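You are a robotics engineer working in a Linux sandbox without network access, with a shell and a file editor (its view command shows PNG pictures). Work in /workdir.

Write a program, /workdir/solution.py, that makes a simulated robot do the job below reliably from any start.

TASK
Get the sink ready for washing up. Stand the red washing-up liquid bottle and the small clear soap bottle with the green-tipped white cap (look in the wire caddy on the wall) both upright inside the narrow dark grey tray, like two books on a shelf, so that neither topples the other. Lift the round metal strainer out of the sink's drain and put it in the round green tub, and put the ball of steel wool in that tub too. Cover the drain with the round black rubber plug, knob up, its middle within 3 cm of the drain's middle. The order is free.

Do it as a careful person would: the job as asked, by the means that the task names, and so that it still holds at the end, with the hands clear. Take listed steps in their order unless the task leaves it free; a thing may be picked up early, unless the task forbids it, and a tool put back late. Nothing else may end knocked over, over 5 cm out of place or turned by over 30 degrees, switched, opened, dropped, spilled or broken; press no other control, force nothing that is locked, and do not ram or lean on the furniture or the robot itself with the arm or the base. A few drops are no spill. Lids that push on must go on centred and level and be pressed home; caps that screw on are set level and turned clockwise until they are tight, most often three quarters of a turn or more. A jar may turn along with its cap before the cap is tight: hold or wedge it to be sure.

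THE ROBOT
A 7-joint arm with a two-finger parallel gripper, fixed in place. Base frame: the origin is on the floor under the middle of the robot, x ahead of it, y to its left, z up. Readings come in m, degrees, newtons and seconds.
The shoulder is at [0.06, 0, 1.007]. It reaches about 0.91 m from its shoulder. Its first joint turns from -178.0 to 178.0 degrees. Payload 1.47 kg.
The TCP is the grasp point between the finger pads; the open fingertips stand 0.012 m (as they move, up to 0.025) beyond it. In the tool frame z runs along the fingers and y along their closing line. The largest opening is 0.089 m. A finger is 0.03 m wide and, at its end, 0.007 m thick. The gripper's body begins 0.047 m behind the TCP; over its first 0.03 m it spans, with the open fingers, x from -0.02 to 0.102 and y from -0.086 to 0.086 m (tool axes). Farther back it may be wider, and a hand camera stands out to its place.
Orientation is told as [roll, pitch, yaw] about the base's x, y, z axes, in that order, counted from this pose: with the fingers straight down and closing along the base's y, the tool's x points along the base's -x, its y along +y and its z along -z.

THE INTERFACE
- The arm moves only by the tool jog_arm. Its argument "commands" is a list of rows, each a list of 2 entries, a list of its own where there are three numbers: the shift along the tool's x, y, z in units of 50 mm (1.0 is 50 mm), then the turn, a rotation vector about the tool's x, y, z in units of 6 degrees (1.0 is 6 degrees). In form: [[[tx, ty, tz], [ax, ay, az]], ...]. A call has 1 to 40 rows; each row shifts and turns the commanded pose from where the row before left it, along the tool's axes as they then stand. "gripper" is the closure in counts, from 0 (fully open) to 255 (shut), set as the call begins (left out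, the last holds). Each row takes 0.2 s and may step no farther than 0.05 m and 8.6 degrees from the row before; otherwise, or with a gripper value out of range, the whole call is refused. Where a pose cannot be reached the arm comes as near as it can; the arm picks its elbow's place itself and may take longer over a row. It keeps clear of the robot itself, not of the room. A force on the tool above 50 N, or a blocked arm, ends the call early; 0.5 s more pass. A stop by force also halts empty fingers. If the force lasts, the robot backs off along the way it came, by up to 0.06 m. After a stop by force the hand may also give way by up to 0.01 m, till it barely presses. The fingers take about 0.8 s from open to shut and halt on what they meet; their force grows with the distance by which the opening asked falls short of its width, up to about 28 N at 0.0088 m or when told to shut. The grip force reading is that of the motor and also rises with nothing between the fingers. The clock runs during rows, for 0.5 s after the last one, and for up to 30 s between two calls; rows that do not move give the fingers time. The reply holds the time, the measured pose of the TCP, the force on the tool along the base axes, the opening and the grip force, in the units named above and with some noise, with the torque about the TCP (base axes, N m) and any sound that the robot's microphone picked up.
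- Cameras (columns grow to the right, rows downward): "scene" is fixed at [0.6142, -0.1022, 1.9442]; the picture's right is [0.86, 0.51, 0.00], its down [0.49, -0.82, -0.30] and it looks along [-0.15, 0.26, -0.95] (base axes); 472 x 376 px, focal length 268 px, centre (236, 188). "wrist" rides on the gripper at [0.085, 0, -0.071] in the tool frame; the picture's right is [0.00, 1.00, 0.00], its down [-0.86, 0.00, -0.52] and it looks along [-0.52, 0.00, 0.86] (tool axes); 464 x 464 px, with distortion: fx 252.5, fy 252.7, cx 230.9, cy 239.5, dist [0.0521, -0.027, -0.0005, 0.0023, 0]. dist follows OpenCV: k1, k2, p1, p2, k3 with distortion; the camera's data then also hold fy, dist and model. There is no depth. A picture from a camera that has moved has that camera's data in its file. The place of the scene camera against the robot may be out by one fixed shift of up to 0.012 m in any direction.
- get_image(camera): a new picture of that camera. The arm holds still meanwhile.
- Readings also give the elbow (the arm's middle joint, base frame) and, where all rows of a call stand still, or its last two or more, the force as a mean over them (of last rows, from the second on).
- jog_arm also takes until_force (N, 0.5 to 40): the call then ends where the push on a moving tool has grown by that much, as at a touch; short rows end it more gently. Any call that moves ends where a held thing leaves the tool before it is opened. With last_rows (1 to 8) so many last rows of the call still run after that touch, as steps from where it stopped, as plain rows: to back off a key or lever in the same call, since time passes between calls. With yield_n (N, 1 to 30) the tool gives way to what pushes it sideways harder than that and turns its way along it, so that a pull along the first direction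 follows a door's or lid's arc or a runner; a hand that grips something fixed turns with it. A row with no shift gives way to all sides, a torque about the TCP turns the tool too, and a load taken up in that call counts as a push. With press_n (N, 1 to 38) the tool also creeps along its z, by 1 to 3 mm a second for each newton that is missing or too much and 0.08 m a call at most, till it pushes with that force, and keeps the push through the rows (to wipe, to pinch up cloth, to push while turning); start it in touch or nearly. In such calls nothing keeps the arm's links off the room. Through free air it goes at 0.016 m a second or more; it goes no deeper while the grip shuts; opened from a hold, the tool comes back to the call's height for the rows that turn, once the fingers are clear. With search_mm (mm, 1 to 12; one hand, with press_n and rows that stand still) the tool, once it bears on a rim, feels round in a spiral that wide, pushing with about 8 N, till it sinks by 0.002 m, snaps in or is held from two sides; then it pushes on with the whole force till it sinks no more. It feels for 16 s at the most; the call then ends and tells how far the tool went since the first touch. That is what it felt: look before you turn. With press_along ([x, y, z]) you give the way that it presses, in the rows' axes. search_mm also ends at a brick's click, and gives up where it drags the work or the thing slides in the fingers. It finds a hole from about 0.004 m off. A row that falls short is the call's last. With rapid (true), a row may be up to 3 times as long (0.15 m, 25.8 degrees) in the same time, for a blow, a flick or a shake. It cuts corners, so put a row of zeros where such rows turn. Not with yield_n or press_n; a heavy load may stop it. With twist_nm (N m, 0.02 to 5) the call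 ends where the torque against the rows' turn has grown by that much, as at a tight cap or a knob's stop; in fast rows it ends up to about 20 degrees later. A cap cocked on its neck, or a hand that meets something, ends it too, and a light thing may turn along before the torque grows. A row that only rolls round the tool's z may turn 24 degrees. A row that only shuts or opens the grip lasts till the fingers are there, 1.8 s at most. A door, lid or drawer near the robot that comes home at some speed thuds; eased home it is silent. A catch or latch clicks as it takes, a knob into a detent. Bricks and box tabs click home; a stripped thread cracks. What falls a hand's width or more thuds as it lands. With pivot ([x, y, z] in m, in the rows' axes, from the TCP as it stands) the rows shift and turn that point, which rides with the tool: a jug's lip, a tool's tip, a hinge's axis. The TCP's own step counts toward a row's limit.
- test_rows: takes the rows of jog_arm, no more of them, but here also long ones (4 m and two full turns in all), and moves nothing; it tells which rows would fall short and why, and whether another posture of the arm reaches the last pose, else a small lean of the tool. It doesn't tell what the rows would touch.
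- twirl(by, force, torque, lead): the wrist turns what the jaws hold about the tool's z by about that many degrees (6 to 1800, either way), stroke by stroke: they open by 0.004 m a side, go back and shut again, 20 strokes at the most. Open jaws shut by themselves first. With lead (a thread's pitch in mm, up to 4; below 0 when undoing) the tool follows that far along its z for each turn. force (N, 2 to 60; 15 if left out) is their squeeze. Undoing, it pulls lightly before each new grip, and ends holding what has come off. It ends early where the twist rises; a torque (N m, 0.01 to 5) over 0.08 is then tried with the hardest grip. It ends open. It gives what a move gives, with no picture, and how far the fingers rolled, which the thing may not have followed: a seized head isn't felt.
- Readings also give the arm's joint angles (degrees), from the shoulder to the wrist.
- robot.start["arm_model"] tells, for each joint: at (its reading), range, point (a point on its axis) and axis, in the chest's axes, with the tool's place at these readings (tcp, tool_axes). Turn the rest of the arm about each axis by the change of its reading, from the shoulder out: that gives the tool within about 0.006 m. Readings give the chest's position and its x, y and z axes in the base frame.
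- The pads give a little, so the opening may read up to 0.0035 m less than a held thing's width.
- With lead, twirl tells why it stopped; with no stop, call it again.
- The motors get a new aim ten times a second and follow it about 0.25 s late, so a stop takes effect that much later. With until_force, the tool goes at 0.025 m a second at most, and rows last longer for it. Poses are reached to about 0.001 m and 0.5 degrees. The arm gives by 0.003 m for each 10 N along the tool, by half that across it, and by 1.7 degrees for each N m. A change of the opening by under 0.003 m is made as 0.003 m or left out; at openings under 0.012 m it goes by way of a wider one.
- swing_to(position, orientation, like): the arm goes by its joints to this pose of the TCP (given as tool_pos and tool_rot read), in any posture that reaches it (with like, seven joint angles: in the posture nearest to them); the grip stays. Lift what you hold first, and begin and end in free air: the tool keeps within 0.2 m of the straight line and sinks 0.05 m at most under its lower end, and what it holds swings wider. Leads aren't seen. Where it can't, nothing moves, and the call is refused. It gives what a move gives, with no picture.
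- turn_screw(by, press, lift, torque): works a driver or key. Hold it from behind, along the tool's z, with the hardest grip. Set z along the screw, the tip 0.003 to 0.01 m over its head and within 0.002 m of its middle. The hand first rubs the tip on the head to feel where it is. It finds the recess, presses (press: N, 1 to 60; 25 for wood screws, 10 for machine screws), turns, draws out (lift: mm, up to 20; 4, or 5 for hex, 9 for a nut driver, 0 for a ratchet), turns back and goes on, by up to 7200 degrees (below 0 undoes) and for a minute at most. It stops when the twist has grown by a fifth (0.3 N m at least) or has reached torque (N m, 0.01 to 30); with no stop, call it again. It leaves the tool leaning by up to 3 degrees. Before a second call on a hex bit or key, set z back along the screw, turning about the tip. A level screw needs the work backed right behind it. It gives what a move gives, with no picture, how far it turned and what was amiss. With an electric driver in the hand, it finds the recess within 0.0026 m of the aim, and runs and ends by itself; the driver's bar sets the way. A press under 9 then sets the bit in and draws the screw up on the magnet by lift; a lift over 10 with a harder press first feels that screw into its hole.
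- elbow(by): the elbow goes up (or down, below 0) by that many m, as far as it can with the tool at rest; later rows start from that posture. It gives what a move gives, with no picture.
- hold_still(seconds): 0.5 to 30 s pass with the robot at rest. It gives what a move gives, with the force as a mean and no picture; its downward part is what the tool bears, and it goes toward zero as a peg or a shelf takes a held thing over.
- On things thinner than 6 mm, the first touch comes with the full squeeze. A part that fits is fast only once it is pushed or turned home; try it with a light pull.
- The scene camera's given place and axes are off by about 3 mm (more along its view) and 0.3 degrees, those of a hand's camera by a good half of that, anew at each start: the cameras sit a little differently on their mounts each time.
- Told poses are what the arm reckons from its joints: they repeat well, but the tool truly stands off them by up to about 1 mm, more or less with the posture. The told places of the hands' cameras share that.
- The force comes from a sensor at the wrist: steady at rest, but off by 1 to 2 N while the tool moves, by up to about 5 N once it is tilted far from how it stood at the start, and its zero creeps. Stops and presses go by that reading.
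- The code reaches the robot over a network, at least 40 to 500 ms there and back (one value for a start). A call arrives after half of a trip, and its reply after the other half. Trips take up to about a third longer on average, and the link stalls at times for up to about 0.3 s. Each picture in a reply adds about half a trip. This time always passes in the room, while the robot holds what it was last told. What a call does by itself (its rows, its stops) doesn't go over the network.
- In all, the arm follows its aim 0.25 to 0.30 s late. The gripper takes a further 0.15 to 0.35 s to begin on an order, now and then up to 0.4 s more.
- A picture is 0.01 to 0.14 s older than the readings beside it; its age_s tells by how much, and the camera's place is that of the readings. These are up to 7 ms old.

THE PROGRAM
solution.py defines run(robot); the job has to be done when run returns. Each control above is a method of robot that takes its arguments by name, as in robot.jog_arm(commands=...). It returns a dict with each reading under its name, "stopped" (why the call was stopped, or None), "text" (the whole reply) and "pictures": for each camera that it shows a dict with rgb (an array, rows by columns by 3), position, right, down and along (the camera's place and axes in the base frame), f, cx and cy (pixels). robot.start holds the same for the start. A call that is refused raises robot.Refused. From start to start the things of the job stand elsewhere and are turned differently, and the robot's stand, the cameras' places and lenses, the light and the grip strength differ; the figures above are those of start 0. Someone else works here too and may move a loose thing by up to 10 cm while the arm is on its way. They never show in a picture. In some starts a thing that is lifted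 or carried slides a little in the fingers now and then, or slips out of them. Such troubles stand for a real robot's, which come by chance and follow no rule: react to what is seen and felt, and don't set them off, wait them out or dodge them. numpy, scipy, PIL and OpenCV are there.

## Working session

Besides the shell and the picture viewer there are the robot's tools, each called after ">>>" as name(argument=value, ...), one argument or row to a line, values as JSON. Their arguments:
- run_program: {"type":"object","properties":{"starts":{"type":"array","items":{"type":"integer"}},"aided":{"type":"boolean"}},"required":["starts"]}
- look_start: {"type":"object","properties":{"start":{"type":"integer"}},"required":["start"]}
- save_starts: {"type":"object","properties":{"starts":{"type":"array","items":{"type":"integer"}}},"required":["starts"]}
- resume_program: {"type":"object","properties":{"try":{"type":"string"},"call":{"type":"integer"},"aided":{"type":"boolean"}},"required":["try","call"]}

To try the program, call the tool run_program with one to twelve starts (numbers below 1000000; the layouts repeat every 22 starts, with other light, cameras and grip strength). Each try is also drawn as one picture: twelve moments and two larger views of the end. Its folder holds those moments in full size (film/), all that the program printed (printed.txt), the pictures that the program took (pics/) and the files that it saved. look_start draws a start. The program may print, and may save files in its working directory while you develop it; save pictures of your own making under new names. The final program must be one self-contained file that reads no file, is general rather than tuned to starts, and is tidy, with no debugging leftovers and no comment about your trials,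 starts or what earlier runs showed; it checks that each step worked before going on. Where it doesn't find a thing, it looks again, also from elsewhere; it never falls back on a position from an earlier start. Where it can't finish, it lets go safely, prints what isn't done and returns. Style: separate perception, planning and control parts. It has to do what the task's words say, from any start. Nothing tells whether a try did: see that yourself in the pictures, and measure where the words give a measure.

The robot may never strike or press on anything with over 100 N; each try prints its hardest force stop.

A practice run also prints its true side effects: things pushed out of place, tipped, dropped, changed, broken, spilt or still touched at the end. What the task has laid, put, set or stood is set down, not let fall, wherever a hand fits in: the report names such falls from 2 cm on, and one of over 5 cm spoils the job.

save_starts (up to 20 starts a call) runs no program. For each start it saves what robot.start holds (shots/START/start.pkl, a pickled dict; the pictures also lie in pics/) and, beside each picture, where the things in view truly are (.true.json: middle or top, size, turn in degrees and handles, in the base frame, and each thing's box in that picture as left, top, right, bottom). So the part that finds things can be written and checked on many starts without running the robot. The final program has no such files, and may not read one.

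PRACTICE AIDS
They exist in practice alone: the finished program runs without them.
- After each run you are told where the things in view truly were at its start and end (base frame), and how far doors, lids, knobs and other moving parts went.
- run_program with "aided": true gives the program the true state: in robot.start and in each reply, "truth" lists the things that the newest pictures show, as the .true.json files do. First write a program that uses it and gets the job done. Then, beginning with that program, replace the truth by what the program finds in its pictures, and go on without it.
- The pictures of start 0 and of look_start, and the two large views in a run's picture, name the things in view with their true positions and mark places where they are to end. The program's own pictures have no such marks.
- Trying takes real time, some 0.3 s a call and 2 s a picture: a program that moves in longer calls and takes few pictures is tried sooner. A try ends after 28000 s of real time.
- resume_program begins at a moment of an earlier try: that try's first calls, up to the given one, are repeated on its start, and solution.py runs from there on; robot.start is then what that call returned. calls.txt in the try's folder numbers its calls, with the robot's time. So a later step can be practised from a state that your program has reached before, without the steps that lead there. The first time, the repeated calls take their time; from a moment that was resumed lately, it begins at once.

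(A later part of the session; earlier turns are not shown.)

```bash
cd /workdir && cat src/b_perception.py
```

```text
# ======================================================================================
# Perception
# ======================================================================================

def blur(image, sigma):
    return cv2.GaussianBlur(image, (0, 0), sigma)


def lookup(image, pixels):
    """Bilinear values of an image at pixels of any array shape; NaN outside it."""
    flat = np.asarray(pixels, np.float32).reshape(-1, 2)
    rows = -(-len(flat) // 1024)
    grid = np.resize(flat, (max(rows, 1), 1024, 2)) if len(flat) else np.zeros((1, 1, 2), np.float32)
    values = cv2.remap(image, grid, None, cv2.INTER_LINEAR, borderMode=cv2.BORDER_CONSTANT,
                       borderValue=np.nan)
    return values.ravel()[:len(flat)].reshape(np.shape(pixels)[:-1])


def white_balanced(rgb):
    """A picture without its colour cast; most of the kitchen is grey."""
    levels = np.log(rgb[::4, ::4].reshape(-1, 3) + 6)
    tints = (levels - levels.mean(axis=1, keepdims=True))[(levels.min(axis=1) > 3.7) & (levels.max(axis=1) < 5.5)]
    cast = np.zeros(3)
    for spread in (0.25, 0.12):
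        greys = tints[np.linalg.norm(tints - cast, axis=1) < spread]
        cast = np.median(greys, axis=0) if len(greys) > 100 else cast
    return (rgb * np.exp(-cast)).astype(np.float32)


class View:
    """A picture with its camera; parts that the hand or other things cover can be hidden."""

    def __init__(self, picture):
        self.rgb = white_balanced(np.asarray(picture["rgb"], np.float32))
        self.eye = np.array(picture["position"], float)
        self.axes = Rotation.from_matrix(
            np.array([picture["right"], picture["down"], picture["along"]]).T).as_matrix()
        self.focal = np.array([picture["f"], picture.get("fy", picture["f"])], float)
        self.centre = np.array([picture["cx"], picture["cy"]], float)
        self.distortion = np.array(picture.get("dist", np.zeros(5)), float)
        self.hidden = np.zeros(self.rgb.shape[:2], np.uint8)
        self._cues = {}

    def project(self, points):
        seen = (np.asarray(points, float) - self.eye) @ self.axes
        depth = np.maximum(seen[..., 2], 1e-3)
        x, y = seen[..., 0] / depth, seen[..., 1] / depth
        k1, k2, p1, p2, k3 = self.distortion
        r = np.minimum(x * x + y * y, 2.0)
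        gain = 1 + r * (k1 + r * (k2 + r * k3))
        xc, yc = np.clip(x, -1.5, 1.5), np.clip(y, -1.5, 1.5)
        bent = np.stack([x * gain + 2 * p1 * xc * yc + p2 * (r + 2 * xc * xc),
                         y * gain + p1 * (r + 2 * yc * yc) + 2 * p2 * xc * yc], axis=-1)
        return np.clip(bent * self.focal + self.centre, -8000, 8000)

    def ray(self, pixel):
        matrix = np.array([[self.focal[0], 0, self.centre[0]], [0, self.focal[1], self.centre[1]],
                           [0, 0, 1]])
        x, y = cv2.undistortPoints(np.array([[pixel]], float), matrix, self.distortion).ravel()
        return unit(self.axes @ [x, y, 1.0])

    def on_level(self, pixel, z):
        ray = self.ray(pixel)
        return self.eye + ray * (z - self.eye[2]) / min(ray[2], -1e-3)

    def pixel_size(self, point):
        return max(float((point - self.eye) @ self.axes[:, 2]), 0.02) / self.focal[0]

    def hide(self, points, margin=3):
        hull = cv2.convexHull(np.round(self.project(points)).astype(np.int32))
        cv2.fillConvexPoly(self.hidden, hull, 1)
        cv2.polylines(self.hidden, [hull], True, 1, 2 * margin)

    def hide_hand(self, tool, opening):
        gap, tip = opening / 2, fingertip(opening)
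        for side in (-1, 1):
            finger = [(gap, tip), (gap + 0.008, tip), (gap, tip - 0.045), (gap + 0.016, tip - 0.045)]
            links = [(gap, tip - 0.035), (gap + 0.022, tip - 0.035), (0.01, -0.055),
                     (gap / 2 + 0.064, -0.048)]
            for corners, half in ((finger, 0.016), (links, 0.02)):
                self.hide(tool.outer([(x, side * y, z) for y, z in corners for x in (-half, half)]))
        self.hide(tool.outer(list(product((-0.03, 0.023), (-0.05, 0.05), (-0.046, -0.07)))))

    def without(self, points):
        """The same view, with one more body hidden."""
        other = copy(self)
        other.hidden = self.hidden.copy()
        other.hide(points, margin=2)
        return other

    def share_seen(self, points, camera=None):
        """The share of some points that isn't hidden, for the camera at its own or another pose."""
        other = copy(self)
        if camera:
            other.eye, other.axes = camera.place, camera.axes
        return float(np.mean(lookup(self.hidden.astype(np.float32), other.project(points)) < 0.5))

    def cue(self, name):
        """An image that is high on things of one look, and NaN where the view is hidden."""
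        if name not in self._cues:
            self._cues[name] = self._make_cue(name).astype(np.float32)
        return np.where(self.hidden > 0, np.float32(np.nan), self._cues[name])

    def _make_cue(self, name):
        r, g, b = np.moveaxis(blur(self.rgb, 0.6) + 6, -1, 0)
        grey = np.log((r + g + b) / 3)
        if name == "wiry":
            rough = np.sqrt(blur((grey - blur(grey, 2.0)) ** 2, 1.5))
            return 3 * rough - blur(grey, 1.2)
        return {"grey": lambda: grey,
                "dark": lambda: -grey,
                "white": lambda: np.log(np.minimum(np.minimum(r, g), b)),
                "red": lambda: (r - np.maximum(g, b)) / (r + g),
                "green": lambda: (g - r) / (r + g),
                "ungreen": lambda: (r - g) / (r + g)}[name]()

    def plan(self, name, frame, rectangle, z, step):
        """A cue as seen from straight above on one level, indexed [y, x] in the frame's axes."""
        x, y = np.meshgrid(np.arange(rectangle[0], rectangle[1], step),
                           np.arange(rectangle[2], rectangle[3], step))
        points = frame.outer(np.stack([x, y, np.full_like(x, z - frame.place[2])], axis=-1))
        return lookup(self.cue(name), self.project(points))


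@dataclass(frozen=True)
class Sighting:
    pose: Pose
    support: float      # share of the visible outline that lies on a fitting edge
    visible: float      # share of the outline that is in view

    @property
    def merit(self):
        return self.support * min(1.0, 0.4 + self.visible)


def outline(view, shape, pose, count=90):
    """Points of a shape's outline in a view (in the shape's frame) and their outward normals."""
    pixels = view.project(pose.outer(shape.points))
    corners = cv2.convexHull(pixels.astype(np.float32), returnPoints=False).ravel()
    corners = np.append(corners, corners[0])
    sides = np.diff(pixels[corners], axis=0)
    run = np.concatenate([[0], np.cumsum(np.linalg.norm(sides, axis=1))])
    stations = (np.arange(count) + 0.5) * run[-1] / count
    side = np.clip(np.searchsorted(run, stations) - 1, 0, len(sides) - 1)
    share = (stations - run[side]) / np.maximum(run[side + 1] - run[side], 1e-9)
    a, b = shape.points[corners[side]], shape.points[corners[side + 1]]
    depth_a, depth_b = ((pose.outer(p) - view.eye) @ view.axes[:, 2] for p in (a, b))
    share = share * depth_a / (share * depth_a + (1 - share) * depth_b + 1e-12)
    normals = unit(np.c_[sides[side, 1], -sides[side, 0]])
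    inward = np.sum((pixels[corners[side]] - pixels.mean(axis=0)) * normals, axis=1) < 0
    return a + share[:, None] * (b - a), np.where(inward[:, None], -normals, normals)


def nearest_edges(image, pixels, normals, reach, contrast, either_way=False):
    """Along each normal, where the cue falls best: the offsets, the drops, and what is in view."""
    offsets = np.arange(-np.ceil(reach) - 1.5, np.ceil(reach) + 1.75, 0.5)
    profile = lookup(image, pixels[:, None] + offsets[None, :, None] * normals[:, None])
    drop = profile[:, :-6] - profile[:, 6:]
    drop = np.abs(drop) if either_way else drop
    offsets = offsets[3:-3]
    visible = np.isfinite(drop[:, len(offsets) // 2])
    drop = np.nan_to_num(drop)
    best = np.argmax(np.minimum(drop, 2 * contrast + 0.2 * drop)
                     * (1 - 0.4 * (offsets / offsets[-1]) ** 2), axis=1)
    best = np.clip(best, 1, len(offsets) - 2)
    before, peak, after = (drop[np.arange(len(drop)), best + k] for k in (-1, 0, 1))
    fine = np.clip(0.5 * (before - after) / np.minimum(before - 2 * peak + after, -1e-6), -1, 1)
    return offsets[best] + 0.5 * fine, peak, visible


def nudged(pose, change, pivot):
    """A pose turned about a point of its own by change[3:], then shifted by change[:3]."""
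    turn = Rotation.from_rotvec(change[3:]).as_matrix()
    centre = pose.outer(pivot)
    return Pose(centre + turn @ (pose.place - centre) + change[:3], turn @ pose.axes)


STANDING = np.array([0.03, 0.03, 0, 0, 0, 0.5])
HANGING = np.array([0.003, 0.003, 0.003, 0.05, 0.05, 0.2])


def fit_edges(parts, pose, freedom=STANDING, reaches=(0.014, 0.008, 0.004, 0.002, 0.002),
              pivot=(0, 0, 0)):
    """Moves a pose until the model's lines lie on the pictures' edges.

    Each part is (view, cue, contrast, lines, either_way); lines(view, pose) gives points in the
    model's frame and their normals in the picture. `freedom` holds the expected spread of the
    shift and of the turn; 0 keeps one fixed.
    """
    free = np.flatnonzero(freedom)
    moved = np.zeros(len(free))
    images = [view.cue(cue) for view, cue, *_ in parts]
    support = visible = 0.0
    for reach in reaches:
        slopes, misses, weights, seen, scales = [], [], [], [], []
        for image, (view, _, contrast, lines, either_way) in zip(images, parts):
            points, normals = lines(view, pose)
            pixels = view.project(pose.outer(points))
            span = np.clip(reach / view.pixel_size(pose.outer(points.mean(axis=0))), 2.5, 30)
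            miss, drop, in_view = nearest_edges(image, pixels, normals, span, contrast, either_way)
            slopes.append(np.stack([
                np.sum((view.project(nudged(pose, 1e-4 * np.eye(6)[k], pivot).outer(points))
                        - pixels) * normals, axis=1) / 1e-4 for k in free], axis=1))
            misses.append(miss)
            weights.append(np.clip(2 * drop / contrast - 0.7, 0, 1) * in_view)
            seen.append(in_view)
            scales.append(np.full(len(miss), max(0.25 * span, 0.8)))
        slope, miss, weight, seen, scale = map(np.concatenate, (slopes, misses, weights, seen, scales))
        prior, change = np.diag(9 / freedom[free] ** 2), np.zeros(len(free))
        for _ in range(5):
            trust = weight / (1 + ((miss - slope @ change) / scale) ** 2) ** 2
            change = np.linalg.solve(slope.T @ (slope * trust[:, None]) + prior,
                                     slope.T @ (trust * miss) - prior @ moved)
        moved += change
        step = np.zeros(6)
        step[free] = change
        pose = nudged(pose, step, pivot)
        on_edge = weight * (np.abs(miss - slope @ change) < 1.8)
        support, visible = on_edge.sum() / max(seen.sum(), 1), seen.mean()
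    return Sighting(pose, float(support), float(visible))


def shape_parts(views, shape):
    return [(view, shape.cue, shape.contrast, lambda v, p: outline(v, shape, p), False)
            for view in views]


def likely_poses(view, shape, room, rectangle, z, count=3):
    """The best places in a rectangle for a shape that stands at height z, from a coarse search."""
    step, pad = 0.004, 0.3
    area = np.array(rectangle) + [-pad, pad, -pad, pad]
    plan = view.plan(shape.cue, room, area, z, step)
    eye = room.inner(view.eye)
    grid = 0.005 if shape.half[0] < 0.03 else 0.008
    spots = np.stack(np.meshgrid(np.arange(rectangle[0], rectangle[1], grid),
                                 np.arange(rectangle[2], rectangle[3], grid)), axis=-1).reshape(-1, 2)
    zoom = (eye[2] - z) / np.maximum(eye[2] - z - shape.sections[:, 0], 0.03)
    turns = 1 if shape.is_round else int(np.pi * shape.half[0] / 0.015)
    found = []
    for yaw in np.arange(turns) * np.pi / turns:
        rings = (shape.rings[:, ::2] @ about_z(yaw).T)[..., :2]
        normals = shape.normals[::2] @ about_z(yaw)[:2, :2].T
        shadows = eye[:2] + (spots[:, None, None] + rings - eye[:2]) * zoom[:, None, None]
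        outermost = np.argmax(np.sum(shadows * normals, axis=-1), axis=1)
        rim = np.take_along_axis(shadows, outermost[:, None, :, None], axis=1)[:, 0]
        inside, outside = (lookup(plan, (rim + d * normals - area[::2]) / step) for d in (-0.008, 0.008))
        drop = np.clip((inside - outside) / shape.contrast, -1.5, 1.5)
        score = np.nansum(drop, axis=1) / np.maximum(np.isfinite(drop).sum(axis=1), 0.7 * len(normals))
        found += [(score[k], spots[k], yaw) for k in np.argsort(-score)[:60]]
    chosen = []
    for score, spot, yaw in sorted(found, key=lambda item: -item[0]):
        if score > 0.3 and len(chosen) < count and all(apart(spot, s) > 0.025 for s, _ in chosen):
            chosen.append((spot, yaw))
    return [room @ Pose.level(*spot, z, yaw) for spot, yaw in chosen]


def sink_lines():
    """Points and normals of the sink's rim and the counter's front edge, about the drain."""
    x0, x1, y0, y1 = SINK_RIM
    edges = [((x0, y0), (x0, y1)), ((x1, y0), (x1, 0.1)), ((x0, y0), (x1, y0)), ((x0, y1), (x1, y1)),
             ((WORKTOP[0], -0.6), (WORKTOP[0], 0.4))]
    points, normals = [], []
    for a, b in np.array(edges):
        along = np.linspace(a, b, int(np.linalg.norm(b - a) / 0.012))[1:-1]
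        points.append(np.c_[along, np.full(len(along), COUNTER_Z + 0.001)])
        normals.append(np.tile(unit(np.array([(b - a)[1], (a - b)[0], 0])), (len(along), 1)))
    return np.vstack(points), np.vstack(normals)


def fit_room(views, room, reaches):
    points, normals = sink_lines()

    def lines(view, pose):
        tangent = (view.project(pose.outer(points + 0.002 * np.cross(UP, normals)))
                   - view.project(pose.outer(points)))
        return points, unit(np.c_[tangent[:, 1], -tangent[:, 0]])

    return fit_edges([(view, "grey", 0.12, lines, True) for view in views], room, reaches=reaches)


def find_room(view):
    """The kitchen's frame (under the drain, x to the wall), from the sink's edges in one view."""
    step, area = 0.005, (-0.9, 1.7, -1.5, 1.5)
    plan = view.plan("grey", Pose(np.zeros(3)), area, COUNTER_Z, step)
    gy, gx = np.gradient(blur(plan, 0.8))
    slope = np.nan_to_num(gx + 1j * gy)
    grain = slope ** 2 / (np.abs(slope) ** 2 + 0.03 ** 2)
    spectrum = np.fft.fft2(blur(grain.real, 1.0) + 1j * blur(grain.imag, 1.0))
    points, normals = sink_lines()
    turn = np.linspace(0, 2 * np.pi, 120, endpoint=False)
    ring = np.c_[np.cos(turn), np.sin(turn)]
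    ring /= (np.abs(ring) ** 6).sum(axis=1, keepdims=True) ** (1 / 6)
    middle, half = np.reshape(BASIN, (2, 2)).mean(axis=1), np.diff(np.reshape(BASIN, (2, 2))).ravel() / 2
    points = np.vstack([points[:, :2], middle + ring * half])
    normals = np.vstack([normals[:, :2], unit(ring ** 5 / half)])
    found = []
    for yaw in np.arange(-100, 101, 2) * DEG:
        cells = np.round(points @ about_z(yaw)[:2, :2].T / step).astype(int)
        pattern = np.zeros(plan.shape, complex)
        np.add.at(pattern, (cells[:, 1], cells[:, 0]), (normals @ [1, 1j] * np.exp(1j * yaw)) ** 2)
        score = np.fft.ifft2(spectrum * np.conj(np.fft.fft2(pattern))).real / len(points)
        row, column = np.unravel_index(np.argmax(score), score.shape)
        found.append((score[row, column], area[0] + column * step, area[2] + row * step, yaw))
    _, x, y, yaw = max(found)
    return fit_room([view], Pose.level(x, y, 0, yaw), (0.01, 0.006, 0.004))


def solidity(view, shape, pose):
    """How evenly the cue fills an outline, times how free of it the surroundings are."""
    points, normals = outline(view, shape, pose, 48)
    rim = view.project(pose.outer(points))
    middle, image = rim.mean(axis=0), view.cue(shape.cue)
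    pixel = view.pixel_size(pose.place)
    shares = (0.8, 0.87, 0.93) if shape is SHAPES["tub"] else (0.3, 0.55, 0.8)
    inside = lookup(image, [middle + share * (rim - middle) for share in shares])
    outside = lookup(image, [rim + normals * (2 + gap / pixel) for gap in (0.004, 0.011, 0.018)])
    inside, outside = inside[np.isfinite(inside)], outside[np.isfinite(outside)]
    if min(len(inside), len(outside)) < 12:
        return 0.0
    high, low = np.median(inside), np.median(outside)
    split = low + min(0.5 * (high - low), 1.2 * shape.contrast)
    return float(np.clip((high - low) / shape.contrast, 0, 1)
                 * np.mean(inside > split) * np.mean(outside < split))


def fit_shape(view, shape, pose):
    """Fits a standing shape near a pose; the merit also tells how well its inside looks right."""
    sighting = fit_edges(shape_parts([view], shape), pose)
    return replace(sighting, support=sighting.support * solidity(view, shape, sighting.pose) ** 0.7)


def fit_red(view, pose, freedom=STANDING, reaches=(0.012, 0.006, 0.003, 0.002, 0.002)):
    """Fits the red bottle's body and its white cap together."""
    sighting = Sighting(pose, 0.0, 0.0)
    for stage in (reaches[:2], reaches[2:]):
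        body = view.without(sighting.pose.outer(RED_CAP.points * [1.2, 1.2, 1]))
        parts = shape_parts([body], SHAPES["red"]) + [(
            view, "white", RED_CAP.contrast, lambda v, p: outline(v, RED_CAP, p, 36), False)]
        sighting = fit_edges(parts, sighting.pose, freedom, stage, pivot=(0, 0, 0.196))
    return sighting


def find_red(view, guesses):
    """Sightings of the red bottle standing near some poses, each tried at several turns."""
    return [fit_red(view, Pose(pose.place, about_z(turn) @ pose.axes))
            for pose in guesses for turn in np.arange(3) * np.pi / 3]


def green_spots(view):
    """Middles and radii (pixels) of the compact green spots in a view."""
    green = np.nan_to_num(view.cue("green")) > 0.17
    green = cv2.morphologyEx(green.astype(np.uint8), cv2.MORPH_OPEN, np.ones((3, 3), np.uint8))
    spots = []
    for contour in cv2.findContours(green, cv2.RETR_EXTERNAL, cv2.CHAIN_APPROX_NONE)[0]:
        middle, radius = cv2.minEnclosingCircle(contour)
        if radius > 2 and cv2.contourArea(contour) > 0.4 * np.pi * radius ** 2:
            spots.append((np.array(middle), radius))
    return spots


def find_soap(view, room, rectangle, z):
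    """Sightings of the soap bottle standing at height z, by its green tip on a white cap."""
    sightings = []
    for middle, radius in green_spots(view):
        tip = view.on_level(middle, z + 0.117)
        if within(room.inner(tip), rectangle, 0.02) and 0.007 < radius * view.pixel_size(tip) < 0.016:
            sighting = fit_edges(shape_parts([view], SOAP_TIP), Pose(at_height(tip, z)),
                                 STANDING * [1, 1, 0, 0, 0, 0], (0.004, 0.002, 0.002))
            collar = sighting.pose.outer(SOAP_CAP.rings[1] * [0.95, 0.95, 1])
            collar = view.project(collar[np.argsort(np.linalg.norm(collar - view.eye, axis=1))[:12]])
            tint = np.abs(lookup(view.cue("green"), collar)) + np.maximum(lookup(view.cue("red"), collar), 0)
            sightings.append(replace(sighting, support=sighting.support * np.mean(~(tint > 0.15))))
    return sightings


def soap_yaw_scores(views, place, yaws):
    """How well the clear bottle's faint outline shows in the views at each turn."""
    scores = np.zeros(len(yaws))
    for view in views:
        view = view.without(Pose(place).outer(SOAP_CAP.points))
        grey = view.cue("grey")
        for k, yaw in enumerate(yaws):
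            pose = Pose(place, about_z(yaw))
            points, normals = outline(view, SHAPES["soap"], pose)
            pixels = view.project(pose.outer(points))
            along = normals[:, ::-1] * [1, -1]
            across, lengthwise = (
                np.stack([lookup(grey, pixels + (d + 1) * way) - lookup(grey, pixels + (d - 1) * way)
                          for d in (-1.5, 0, 1.5)]) for way in (normals, along))
            grain = (across ** 2 - lengthwise ** 2) / (across ** 2 + lengthwise ** 2 + 0.05 ** 2)
            if np.isfinite(grain).any():
                scores[k] += np.nanmean(grain)
    return scores / len(views)


def find_rings(view, guess, radii, reach):
    """The common middle of rings on the level of `guess`, and how clearly they show (0 to 1)."""
    step, half = 0.001, reach + radii[1] + 0.012
    plan = view.plan("grey", Pose(at_height(guess, 0)), (-half, half, -half, half), guess[2], step)
    turn = np.linspace(0, 2 * np.pi, 40, endpoint=False)
    ways = np.c_[np.cos(turn), np.sin(turn)]
    middle = np.zeros(2)
    for grid, span in ((0.0025, reach), (0.0007, 0.004)):
        gy, gx = np.gradient(blur(plan, 0.5 + 0.4 * grid / step))
        strength = np.sqrt(gx ** 2 + gy ** 2 + 0.03 ** 2)
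        ticks = np.arange(-span, span + grid / 2, grid)
        middles = middle + np.stack(np.meshgrid(ticks, ticks), axis=-1).reshape(-1, 2)
        spokes = np.arange(*radii, 0.5 * grid + 0.0005)[:, None, None] * ways
        cells = (middles[:, None, None] + spokes + half) / step
        radial = lookup(gx / strength, cells) * ways[:, 0] + lookup(gy / strength, cells) * ways[:, 1]
        share = np.nansum(radial, axis=2) / np.maximum(np.isfinite(radial).sum(axis=2), 26)
        scores = np.mean(share ** 4, axis=1) ** 0.25
        middle = middles[np.argmax(scores)]
    return guess + [*middle, 0], float(scores.max())


def mesh_share(view, middle, radius=0.028):
    """The share of a level disc that shows a fine pattern, as of holes or wire, not just edges."""
    ticks = np.arange(-radius - 0.005, radius + 0.005, 0.001)
    plan = view.plan("grey", Pose(at_height(middle, 0)), (ticks[0], ticks[-1] + 0.0005) * 2, middle[2], 0.001)
    disc = np.isfinite(plan) & (np.hypot(*np.meshgrid(ticks, ticks)) < radius)
    if disc.sum() < 0.35 * np.pi * (radius / 0.001) ** 2:
        return 0.0
    gy, gx = np.nan_to_num(np.gradient(blur(plan, 0.7)))
    xx, xy, yy = (blur(product, 2.5) for product in (gx * gx, gx * gy, gy * gy))
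    mean, lopsided = (xx + yy) / 2, np.hypot((xx - yy) / 2, xy)
    return float(np.mean(((mean - lopsided > 0.013 ** 2) & (lopsided < 0.8 * mean))[disc]))


def find_strainer(view, room, rectangle, z):
    """The sighting of the strainer with its foot at height z, by its round flange and its mesh."""
    x0, x1, y0, y1 = rectangle
    guess = room.outer([(x0 + x1) / 2, (y0 + y1) / 2, z + 0.025])
    middle, clarity = find_rings(view, guess, (0.039, 0.051), max(x1 - x0, y1 - y0) / 2)
    support = min(1.0, clarity / 0.6) ** 2 * mesh_share(view, at_height(middle, z + 0.003))
    return [Sighting(Pose(at_height(middle, z)), support, 1.0)]


def find_thing(view, name, room, rectangle, z, expected=None):
    """The best sighting of a thing that stands at height z within a rectangle, or None."""
    if name == "soap":
        sightings = find_soap(view, room, rectangle, z)
    elif name == "strainer":
        sightings = find_strainer(view, room, rectangle, z)
    else:
        shape = SHAPES[name]
        if name == "wool" and z == TUB_FLOOR_Z:
            shape = Shape(shape.sections, "ungreen", SHAPES["tub"].contrast)
        guesses = [expected] if expected else likely_poses(view, shape, room, rectangle, z)
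        sightings = find_red(view, guesses) if name == "red" else [fit_shape(view, shape, g) for g in guesses]
    return max(sightings, key=lambda sighting: sighting.merit, default=None)
```

```bash
cd /workdir && cat src/c_planning.py
```

```text
# ======================================================================================
# Planning
# ======================================================================================

def hand_axes(azimuth, lean):
    """Tool axes with the fingers leaning from straight down to an azimuth, camera uppermost."""
    z = heading(azimuth) * np.sin(lean) - UP * np.cos(lean)
    x = heading(azimuth) * np.cos(lean) + UP * np.sin(lean)
    return np.stack([x, np.cross(z, x), z], axis=1)


def facing(axes):
    """The azimuth of tool axes whose closing line is level."""
    return float(np.arctan2(axes[0, 1], -axes[1, 1]))


def turn_between(a, b):
    return float(Rotation.from_matrix(a @ b.T).magnitude())


def between(a, b, share):
    turn = Rotation.from_matrix(b.axes @ a.axes.T).as_rotvec()
    return Pose(a.place + share * (b.place - a.place),
                Rotation.from_rotvec(share * turn).as_matrix() @ a.axes)


class Kinematics:
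    """The arm's model; every method works on many postures at once."""

    def __init__(self, start):
        model = start["arm_model"]
        chest = Pose(np.array(start["chest position"], float), np.array(start["chest axes"], float).T)
        self.rest, self.limits = np.radians(model["at"]), np.radians(model["range"])
        self.points = chest.outer(model["point"])
        self.axes = unit(np.array(model["axis"]) @ chest.axes.T)
        self.tool = Pose(chest.outer(model["tcp"]),
                         Rotation.from_matrix(chest.axes @ np.array(model["tool_axes"]).T).as_matrix())

    def azimuth(self, point):
        """The direction from the shoulder to a point."""
        return float(np.arctan2(point[1] - self.points[0, 1], point[0] - self.points[0, 0]))

    def chain(self, joints):
        """The joints' points and axes, and the tool's place and axes."""
        turn, shift = np.tile(np.eye(3), (len(joints), 1, 1)), np.zeros((len(joints), 3))
        points, axes = [], []
        for point, axis, angle in zip(self.points, self.axes, (joints - self.rest).T):
            points.append(turn @ point + shift)
            axes.append(turn @ axis)
            turn = turn @ Rotation.from_rotvec(angle[:, None] * axis).as_matrix()
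            shift = points[-1] - turn @ point
        return np.stack(points, 1), np.stack(axes, 1), turn @ self.tool.place + shift, turn @ self.tool.axes

    def pose(self, joints):
        _, _, places, axes = self.chain(joints[None])
        return Pose(places[0], axes[0])

    def solve(self, poses):
        """Elbow-up postures for tool poses, and which of them truly reach their pose."""
        places, goals = np.array([p.place for p in poses]), np.array([p.axes for p in poses])
        joints = np.tile(np.radians([0.0, 15, 0, 100, 0, 50, 0]), (len(poses), 1))
        joints[:, 0] = [self.azimuth(p.outer([0, 0, -0.24])) for p in poses]
        joints[:, 6] = 0.8 * wrap(joints[:, 0] - [facing(axes) for axes in goals])
        unwanted = np.array([0, 0, 0.35, 0, 0.12, 0, 0.03])
        for count in range(45):
            points, axes, place, turn = self.chain(joints)
            twist = Rotation.from_matrix(goals @ turn.transpose(0, 2, 1)).as_rotvec()
            miss = np.concatenate([places - place, 0.25 * twist], axis=1)
            jacobian = np.concatenate([np.cross(axes, place[:, None] - points), 0.25 * axes], axis=2)
            inverse = jacobian @ np.linalg.inv(jacobian.transpose(0, 2, 1) @ jacobian + 1e-4 * np.eye(6))
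            relax = -unwanted * joints * (2.0 if count < 36 else 0.0)
            rest = miss - np.einsum("nij,ni->nj", jacobian, relax)
            step = relax + np.einsum("nij,nj->ni", inverse, rest)
            step *= np.minimum(1, 0.3 / (np.abs(step).max(axis=1, keepdims=True) + 1e-9))
            joints = np.clip(joints + step, self.limits[:, 0] + 8 * DEG, self.limits[:, 1] - 8 * DEG)
            joints[:, 3] = np.maximum(joints[:, 3], 36 * DEG)
        return joints, np.linalg.norm(miss, axis=1) < 5e-4

    def spheres(self, joints, extra):
        """Balls that fill the arm, and further ones (x, y, z, radius) that ride with the tool."""
        points, axes, place, turn = self.chain(joints)
        elbow, wrist, flange = points[:, 3], points[:, 5], points[:, 6]
        forearm = wrist - 0.14 * axes[:, 4]
        balls = [(elbow + d * axes[:, 3], 0.06) for d in (-0.06, 0.02)]
        balls += [(elbow + share * (forearm - elbow), 0.055) for share in (0.35, 0.7, 1.0)]
        balls += [(wrist - d * axes[:, 4] - 0.06 * axes[:, 5], 0.04) for d in (0.05, 0.1)]
        balls += [(wrist + d * axes[:, 5], 0.049) for d in (-0.065, -0.035, 0.0, 0.03)]
        balls += [(flange + d * axes[:, 6], 0.045) for d in (-0.115, -0.075, -0.035, 0.005, 0.04)]
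        centres = np.concatenate([np.stack([centre for centre, _ in balls], axis=1),
                                  np.einsum("nij,kj->nki", turn, extra[:, :3]) + place[:, None]], axis=1)
        return centres, np.concatenate([[radius for _, radius in balls], extra[:, 3]])


@dataclass(frozen=True)
class Load:
    """A thing in the hand, and its pose in the tool's frame."""
    name: str
    pose: Pose


def hand_balls(opening, fingers=True, load=None):
    """Balls (x, y, z, radius) in the tool's frame that fill the hand, its camera and its load."""
    balls = [(0.085, 0, -0.075, 0.028), (0.06, 0, -0.1, 0.03)]
    for side in (-1, 1):
        balls += [(0, side * 0.018, -0.07, 0.026), (0, side * (opening / 4 + 0.046), -0.058, 0.019)]
        if fingers:
            balls += [(0, side * (opening / 2 + 0.01), -0.025, 0.018)]
            balls += [(x, side * (opening / 2 + 0.003), fingertip(opening) - 0.008, 0.009)
                      for x in (-0.008, 0.008)]
    if load:
        shape = SHAPES[load.name]
        radius = min(shape.height / 2, shape.half[1], 0.012)
        for z in np.linspace(radius, max(shape.height - radius, radius), 1 + int(shape.height / 0.035)):
            for way in np.arange(8) * np.pi / 4:
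                spot = heading(way) * [*(shape.half - radius), 0] + z * UP
                balls.append((*load.pose.outer(spot), radius + 0.002))
    return np.array(balls)


class Obstacles:
    """The fixed kitchen and the loose things, as boxes, rods and upright tubes."""

    def __init__(self, room, things):
        self.room, self.things = room, things
        x0, x1, y0, y1 = BASIN
        front, wall = WORKTOP[0], 0.255
        blocks = np.array([
            (front, x0, -2, 2, 0, COUNTER_Z + 0.003), (x1 - 0.015, wall, -2, 2, 0, COUNTER_Z + 0.003),
            (front, wall, -2, y0 + 0.015, 0, COUNTER_Z), (front, wall, y1 - 0.015, 2, 0, COUNTER_Z),
            (front, wall, -2, 2, 0, DRAIN_Z - 0.005),           # the basin's floor
            (wall, 1, -2, 2, 0, 1.07), (0.29, 1, -2, 2, 0, 3),  # wall and window
            (0.25, 1, 0.16, 2, 0, 3), (0.25, 1, -2, -0.28, 0, 3),   # curtains
            (0.163, wall, 0.008, 0.26, 0.9, CADDY_RAIL_Z),      # caddy
            (0.165, 0.2, -0.33, -0.215, 1.03, 1.31),            # towel
            (0.058, 0.2, -0.595, -0.345, 0.8, 0.87),            # utensil holder: pan
            (0.095, 0.2, -0.595, -0.345, 0.8, 1.05),            # utensil holder: rack
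            (0.19, wall, -0.69, -0.31, 0.8, 1.08),              # cutting board
            (-0.33, 0.0, -0.93, -0.865, 0.8, 0.885),            # bottle brush
            (-0.12, wall, -1.5, -0.97, 0.8, 0.96),              # dish rack
            (0.12, 0.22, 0.1, 0.27, 0.8, 0.86),                 # soap dish
            (-0.15, wall, 0.45, 1.2, 0.8, 1.1),                 # pots and paper roll
        ], float)
        self.boxes = [(Pose(block.reshape(3, 2).mean(axis=1)), np.diff(block.reshape(3, 2)).ravel() / 2)
                      for block in blocks]
        self.rods = [
            ((0.17, -2, 1.3), (0.17, 2, 1.3), 0.012),                   # rail
            ((0.155, 0.145, 1.135), (0.165, 0.135, 1.32), 0.024),       # hanging brush
            ((0.163, -0.128, 0.97), (0.163, -0.128, 1.06), 0.033),      # mixer
            ((0.163, -0.128, 1.075), (0.095, -0.187, 1.088), 0.018),    # its lever
            ((0.21, -0.21, 1.01), (0.21, -0.05, 1.01), 0.03),           # its pipes
            ((0.163, -0.128, 0.965), (0.03, -0.245, 0.985), 0.018),     # spout
            ((0.02, -0.252, 0.975), (0.02, -0.252, 0.915), 0.022),      # its outlet
            ((0.13, 0.26, 0.84), (0.11, 0.25, 0.99), 0.045),            # filter tap
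            ((0.08, -0.67, 0.94), (0.14, -0.67, 0.94), 0.02),           # colander's handle
        ]
        self.tubes = [((0.107, -0.819, z), -1, radius, 0.95 - z)        # colander
                      for z, radius in ((0.82, 0.1), (0.86, 0.118), (0.915, 0.135))]
        for name, pose in things.items():
            shape, pose = SHAPES[name], room.inverse() @ pose
            if shape.is_round:
                self.tubes.append((pose.place, 0.07 if name == "tub" else -1, shape.half[0], shape.height))
            else:
                height = shape.sections[-2, 0] if name in CAPS else shape.height
                self.boxes.append((pose @ Pose(UP * height / 2), np.array([*shape.half, height / 2])))
            if name in CAPS:
                self.rods.append((pose.outer(UP * height), pose.outer(UP * (CAPS[name].height - 0.012)), 0.02))

    def without(self, *names):
        return Obstacles(self.room, {k: pose for k, pose in self.things.items() if k not in names})

    def distance(self, points, counter=True):
        """From each point to the nearest obstacle; below 0 inside one."""
        points = self.room.inner(points)
        least = np.full(points.shape[:-1], np.inf)
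        excesses = [np.abs(pose.inner(points)) - half for pose, half in self.boxes[0 if counter else 5:]]
        for foot, inner, outer, height in self.tubes:
            offset = points - foot
            radius = np.linalg.norm(offset[..., :2], axis=-1)
            excesses.append(np.stack([np.maximum(inner - radius, radius - outer),
                                      np.abs(offset[..., 2] - height / 2) - height / 2], axis=-1))
        for excess in excesses:
            least = np.minimum(least, np.linalg.norm(np.maximum(excess, 0), axis=-1)
                               + np.minimum(excess.max(axis=-1), 0))
        for a, b, radius in self.rods:
            along, offset = np.subtract(b, a), points - a
            share = np.clip(offset @ along / (along @ along), 0, 1)
            least = np.minimum(least, np.linalg.norm(offset - share[..., None] * along, axis=-1) - radius)
        return least


@dataclass(frozen=True)
class Grip:
    """How a thing is taken from above."""
    low: float          # the fingers' lowest corner, above the thing's foot
    bite: float         # the middle of the held part, above that corner
    width: float        # of the held part
    held: tuple         # the least and most opening that tells it is held
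    opening: float      # on the way in
    release: float      # opening when letting go
    lift: float         # straight up, to get it clear
    leans: tuple        # degrees, the most liked first


GRIPS = {
    "soap": Grip(0.090, 0.011, 0.032, (0.018, 0.042), 0.064, 0.052, 0.074, (37, 42, 48)),
    "red": Grip(0.188, 0.008, 0.031, (0.024, 0.038), 0.070, 0.056, 0.030, (25, 20, 30, 15, 36, 8)),
    "wool": Grip(0.003, 0.012, 0.050, (0.012, 0.056), 0.082, 0.058, 0.060,
                 (20, 25, 15, 30, 8, 35, 41, 48, 55)),
    "strainer": Grip(0.005, 0.016, 0.008, (0.003, 0.013), 0.032, 0.024, 0.065, (15, 20, 10, 25, 30, 35)),
    "plug": Grip(0.014, 0.011, 0.017, (0.008, 0.026), 0.058, 0.040, 0.040, (8, 0, 15, 22)),
}
HOVER = 0.075
LEG_COST = 0.5


def grasp_pose(grip, thing, azimuth, lean):
    """The tool pose that has a standing thing's axis in the middle of the pads."""
    axes, slope = hand_axes(azimuth, lean), max(np.tan(lean), 1e-6)
    near, far = -grip.bite * slope, min(grip.bite / slope, 0.03 / np.cos(lean) - grip.bite * slope)
    corner = thing.place + grip.low * UP - heading(azimuth) * (near + far) / 2
    return Pose(corner - axes @ [-0.015, 0, fingertip(grip.width)], axes)


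def approach_pose(name, grasp):
    """Where the hand waits and looks before it goes in."""
    return grasp.shifted(-0.06 * grasp.axes[:, 2] + 0.02 * UP if name == "soap" else HOVER * UP)


@dataclass(frozen=True)
class Goal:
    """A pose in which to set a thing down, and how far above it the way in begins."""
    pose: Pose
    rise: float
    cost: float = 0.0


class Planner:
    """Chooses grasps, places to look from, and ways between poses."""

    def __init__(self, start):
        self.arm = Kinematics(start)

    def clearance(self, joints, obstacles, balls):
        centres, radii = self.arm.spheres(joints, balls)
        return (obstacles.distance(centres) - radii).min(axis=1)

    def strain(self, poses, obstacles, balls):
        """A cost for each tool pose: high near obstacles or the arm's limits, inf where it can't be."""
        joints, reached = self.arm.solve(poses)
        gap = self.clearance(joints, obstacles, balls)
        cost = (3 * np.maximum(1 - gap / 0.035, 0) ** 2
                + np.maximum(60 * DEG - joints[:, 3], 0) ** 2 / (20 * DEG) ** 2
                + np.maximum(joints[:, 3] - 150 * DEG, 0) ** 2 / (15 * DEG) ** 2
                + joints ** 2 @ [0, 0, 0.3, 0, 0.15, 0, 0.05])
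        return np.where(reached & (gap > 0.002), cost, np.inf)

    def stroke_strain(self, pairs, obstacles, opening):
        """The cost of short straight strokes, each given by its two ends."""
        cost = self.strain([pose for pair in pairs for pose in pair], obstacles,
                           hand_balls(opening, fingers=False))
        return cost.reshape(-1, 2).max(axis=1)

    def setting_poses(self, name, held, goal):
        """Tool poses that bring a held thing to a goal.

        The wool may be set down at any lean, and goes beyond the goal to leave room for the strainer.
        """
        azimuths = self.arm.azimuth(goal.pose.place) + np.arange(-60, 61, 15) * DEG
        if name == "wool":
            return [grasp_pose(GRIPS[name], goal.pose.shifted(0.029 * heading(azimuth)), azimuth, lean * DEG)
                    for azimuth in azimuths for lean in (10, 17, 24, 30, 36, 42)]
        turns = (0.0, np.pi)
        if SHAPES[name].is_round:
            turns = azimuths - facing(goal.pose.axes @ held.axes.T)
        return [Pose(goal.pose.place, about_z(turn) @ goal.pose.axes) @ held.inverse() for turn in turns]

    def placings(self, name, helds, goals, obstacles, liked=None):
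        """For each pose of a thing in the tool's frame: the cost, goal and tool pose of its best
        setting down. Tool axes near `liked` are preferred."""
        if name == "wool" and len(helds) > 1:
            return self.placings(name, helds[:1], goals, obstacles, liked) * len(helds)
        options = [(index, goal, tool) for index, held in enumerate(helds) for goal in goals
                   for tool in self.setting_poses(name, held, goal)]
        costs = self.stroke_strain([(tool, tool.shifted(goal.rise * UP)) for _, goal, tool in options],
                                   obstacles.without(name), GRIPS[name].release)
        best = [(np.inf, None, None)] * len(helds)
        for cost, (index, goal, tool) in zip(costs, options):
            cost += goal.cost + (0 if liked is None else turn_between(liked, tool.axes))
            if cost < best[index][0]:
                best[index] = (cost, goal, tool)
        return best

    def transfer(self, name, goals, obstacles):
        """The cost and the (azimuth, lean) of the best grasp from which a goal can be reached."""
        thing, grip = obstacles.things[name], GRIPS[name]
        azimuths = self.arm.azimuth(thing.place) + np.arange(-120, 121, 10) * DEG
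        angles = [(azimuth, lean * DEG) for lean in grip.leans for azimuth in azimuths]
        grasps = [grasp_pose(grip, thing, *pair) for pair in angles]
        around = obstacles.without(name)
        costs = np.maximum(*(self.stroke_strain(
            [(grasp, end(grasp)) for grasp in grasps], around, opening) for end, opening in (
                (lambda grasp: approach_pose(name, grasp), grip.opening),
                (lambda grasp: grasp.shifted(grip.lift * UP), grip.width))))
        costs += np.repeat(0.06 * np.arange(len(grip.leans)), len(azimuths))
        chosen = np.flatnonzero(np.isfinite(costs))
        if SHAPES[name].is_round:
            chosen = np.argmin(costs.reshape(len(grip.leans), -1), axis=1) + np.arange(0, len(costs), len(azimuths))
        if len(chosen) == 0:
            return np.inf, None
        placings = self.placings(name, [grasps[k].inverse() @ thing for k in chosen], goals, obstacles)
        totals = costs[chosen] + [placing[0] for placing in placings]
        best = int(np.argmin(totals))
        return totals[best], angles[chosen[best]] if np.isfinite(totals[best]) else None

    def vantage(self, target, distance, mount, obstacles, balls, slant=0.0, turn=0.0):
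        """A tool pose that shows a point from about `slant` off straight above, or None.

        `turn` is the liked azimuth, counted from the arm's own direction.
        """
        sight = Rotation.from_rotvec([0, 10 * DEG, 0]).apply(mount.axes[:, 2])
        poses, costs = [], []
        for swing, far, lean in product(np.arange(-45, 46, 15) * DEG, (1.0, 0.85, 1.2, 1.45),
                                        np.arange(10, 81, 7) * DEG):
            axes = hand_axes(self.arm.azimuth(target) + turn + swing, lean)
            way = axes @ sight
            poses.append(Pose(target - far * distance * way - axes @ mount.place, axes))
            costs.append(((np.arccos(-way[2]) - slant) / (22 * DEG)) ** 2 + (swing / (40 * DEG)) ** 2
                         + (np.log(far) / 0.3) ** 2)
        costs = costs + self.strain(poses, obstacles, balls)
        return poses[np.argmin(costs)] if np.isfinite(costs.min()) else None

    def standoff(self, above, obstacles, balls):
        """A pose short of `above` from which the camera sees past the load to the place below."""
        back = -heading(facing(above.axes))
        options = list(product((0.07, 0.05, 0.09, 0.03), (0.03, 0.06, 0.1)))
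        poses = [above.shifted(far * back + rise * UP) for far, rise in options]
        costs = self.strain(poses, obstacles, balls) + [((far - 0.07) / 0.03) ** 2 + 5 * rise
                                                        for far, rise in options]
        return poses[np.argmin(costs)] if np.isfinite(costs.min()) else above

    def route(self, joints, tool, goal, obstacles, balls, load=None):
        """Postures to swing through, one after the other, to a tool pose; None if there is no way."""
        aside = np.cross(UP, unit(goal.place - tool.place + 1e-6))
        top = max(tool.place[2], goal.place[2])
        stops = [end.shifted(rise * UP - back * heading(self.arm.azimuth(end.place)))
                 for end in (tool, goal) for rise, back in product((0, 0.04, 0.09, 0.16, 0.24), (0, 0.08))
                 if rise or back]
        for share, shift, z in product((0.25, 0.5, 0.75), (-0.12, 0, 0.12), (0.98, 1.08, 1.18, top)):
            middle = between(tool, goal, share)
            stops.append(Pose(at_height(middle.place + shift * aside, z), middle.axes))
        postures, reached = self.arm.solve([goal] + stops)
        if not reached[0]:
            return None
        reached[1:] &= self.clearance(postures[1:], obstacles, balls) > 0.02
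        nodes = np.vstack([joints, postures[reached]])
        least_gap = min(0.008, self.clearance(nodes[:2], obstacles, balls).min() - 0.006)

        def leg_costs(legs, count=None):
            a, b = nodes[np.transpose(legs)]
            count = count or 6 + int(np.abs(b - a).max() / (2.5 * DEG))
            return self.leg_costs(a, b, count, obstacles, balls, load, least_gap)

        if leg_costs([(0, 1)])[0] < joint_travel(nodes[0], nodes[1]) + 2 * LEG_COST:
            return nodes[1:2]
        legs = np.transpose(np.triu_indices(len(nodes), 1))
        costs, checked = np.full((len(nodes),) * 2, np.inf), set()
        costs[tuple(legs.T)] = leg_costs(legs, 3)
        while path := shortest_path(costs):
            fresh = [leg for leg in map(tuple, np.sort([path[:-1], path[1:]], axis=0).T) if leg not in checked]
            if not fresh:
                return nodes[path[1:]]
            checked.update(fresh)
            costs[tuple(np.transpose(fresh))] = leg_costs(fresh)
        return None

    def leg_costs(self, a, b, count, obstacles, balls, load, least_gap):
        """What swings between postures cost in travel, near misses, and tilting or baring a load."""
        joints = np.linspace(a, b, count)
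        once, again = np.unique(joints.reshape(-1, 7).round(6), axis=0, return_inverse=True)
        again = again.reshape(count, -1)
        gap = self.clearance(once, obstacles, balls)[again]
        places, axes = (values[again] for values in self.arm.chain(once)[2:])
        risk = 60 * np.maximum(1 - gap / 0.04, 0) ** 2
        if load:
            ups = axes[..., 2, :]
            wobble = np.linalg.norm(ups - np.linspace(ups[0], ups[-1], count), axis=-1)
            overhang = WORKTOP[0] + 0.06 - obstacles.room.inner(places)[..., 0]
            risk += 2 * (wobble / (5 * DEG)) ** 2 + 150 * np.maximum(overhang, 0)
            risk += 15 * np.maximum(places[..., 2] - COUNTER_Z - 0.1, 0)
        steps = np.linalg.norm(np.diff(places, axis=0), axis=-1) + 0.002
        costs = LEG_COST + joint_travel(a, b) + np.sum(steps * (risk[1:] + risk[:-1]) / 2, axis=0)
        sinks = places[..., 2].min(axis=0) < places[[0, -1], :, 2].min(axis=0) - 0.04
        return np.where(sinks | (gap.min(axis=0) < least_gap), np.inf, costs)


def joint_travel(a, b):
    return np.linalg.norm((a - b) * [2, 2, 1, 1.5, 0.5, 0.7, 0.4], axis=-1)


def shortest_path(costs):
    """The cheapest chain of nodes from node 0 to node 1, or None."""
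    totals, before = dijkstra(np.where(np.isfinite(costs), costs, 0), directed=False, indices=0,
                              return_predecessors=True)
    if not np.isfinite(totals[1]):
        return None
    path = [1]
    while path[0] != 0:
        path.insert(0, int(before[path[0]]))
    return path


def goals_for(name, things, room, side):
    """Where a thing may be set down. `side` (1 or -1) tells the soap's end of the tray."""
    if name == "plug":
        return [Goal(Pose(at_height(room.place, DRAIN_Z)), 0.05)]
    if name in CAPS:
        tray = things["tray"]
        along = tray.axes[:, 0] * np.sign(tray.axes[:, 0] @ room.axes[:, 1] + 1e-9) * side
        place = at_height(tray.place + along * (0.05 if name == "soap" else -0.044), TRAY_FLOOR_Z)
        return [Goal(Pose(place, about_z(tray.yaw)), 0.094)]
    tub = at_height(things["tub"].place, TUB_FLOOR_Z)
    if name == "wool":
        return [Goal(Pose(tub), 0.078)]
    wool = things.get("wool")
    away = at_height(tub - wool.place, 0) if wool and apart(wool.place, tub) < 0.06 else 0 * UP
    return [Goal(Pose(tub + 0.4 * away), 0.076)]


def parking_goals(name, obstacles, yaw):
    """Free places on the worktop, well back from its edge, to stand a thing for a while."""
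    x0, x1, y0, y1 = WORKTOP
    spots = obstacles.room.outer([(x, y, COUNTER_Z) for x in np.arange(x0 + 0.08, x1, 0.03)
                                  for y in np.arange(y0 + 0.15, y1 - 0.08, 0.03)])
    margins = obstacles.without(name).distance(spots + 0.01 * UP, counter=False) - SHAPES[name].half[0]
    turns = (0,) if SHAPES[name].is_round else (0, 45, -45, 90)
    return [Goal(Pose(spots[k], about_z(yaw + turn * DEG)), 0.04, abs(turn) / 90 + max(1 - margins[k] / 0.05, 0))
            for k in np.argsort(-margins)[:12] if margins[k] > 0.012 for turn in turns]
```

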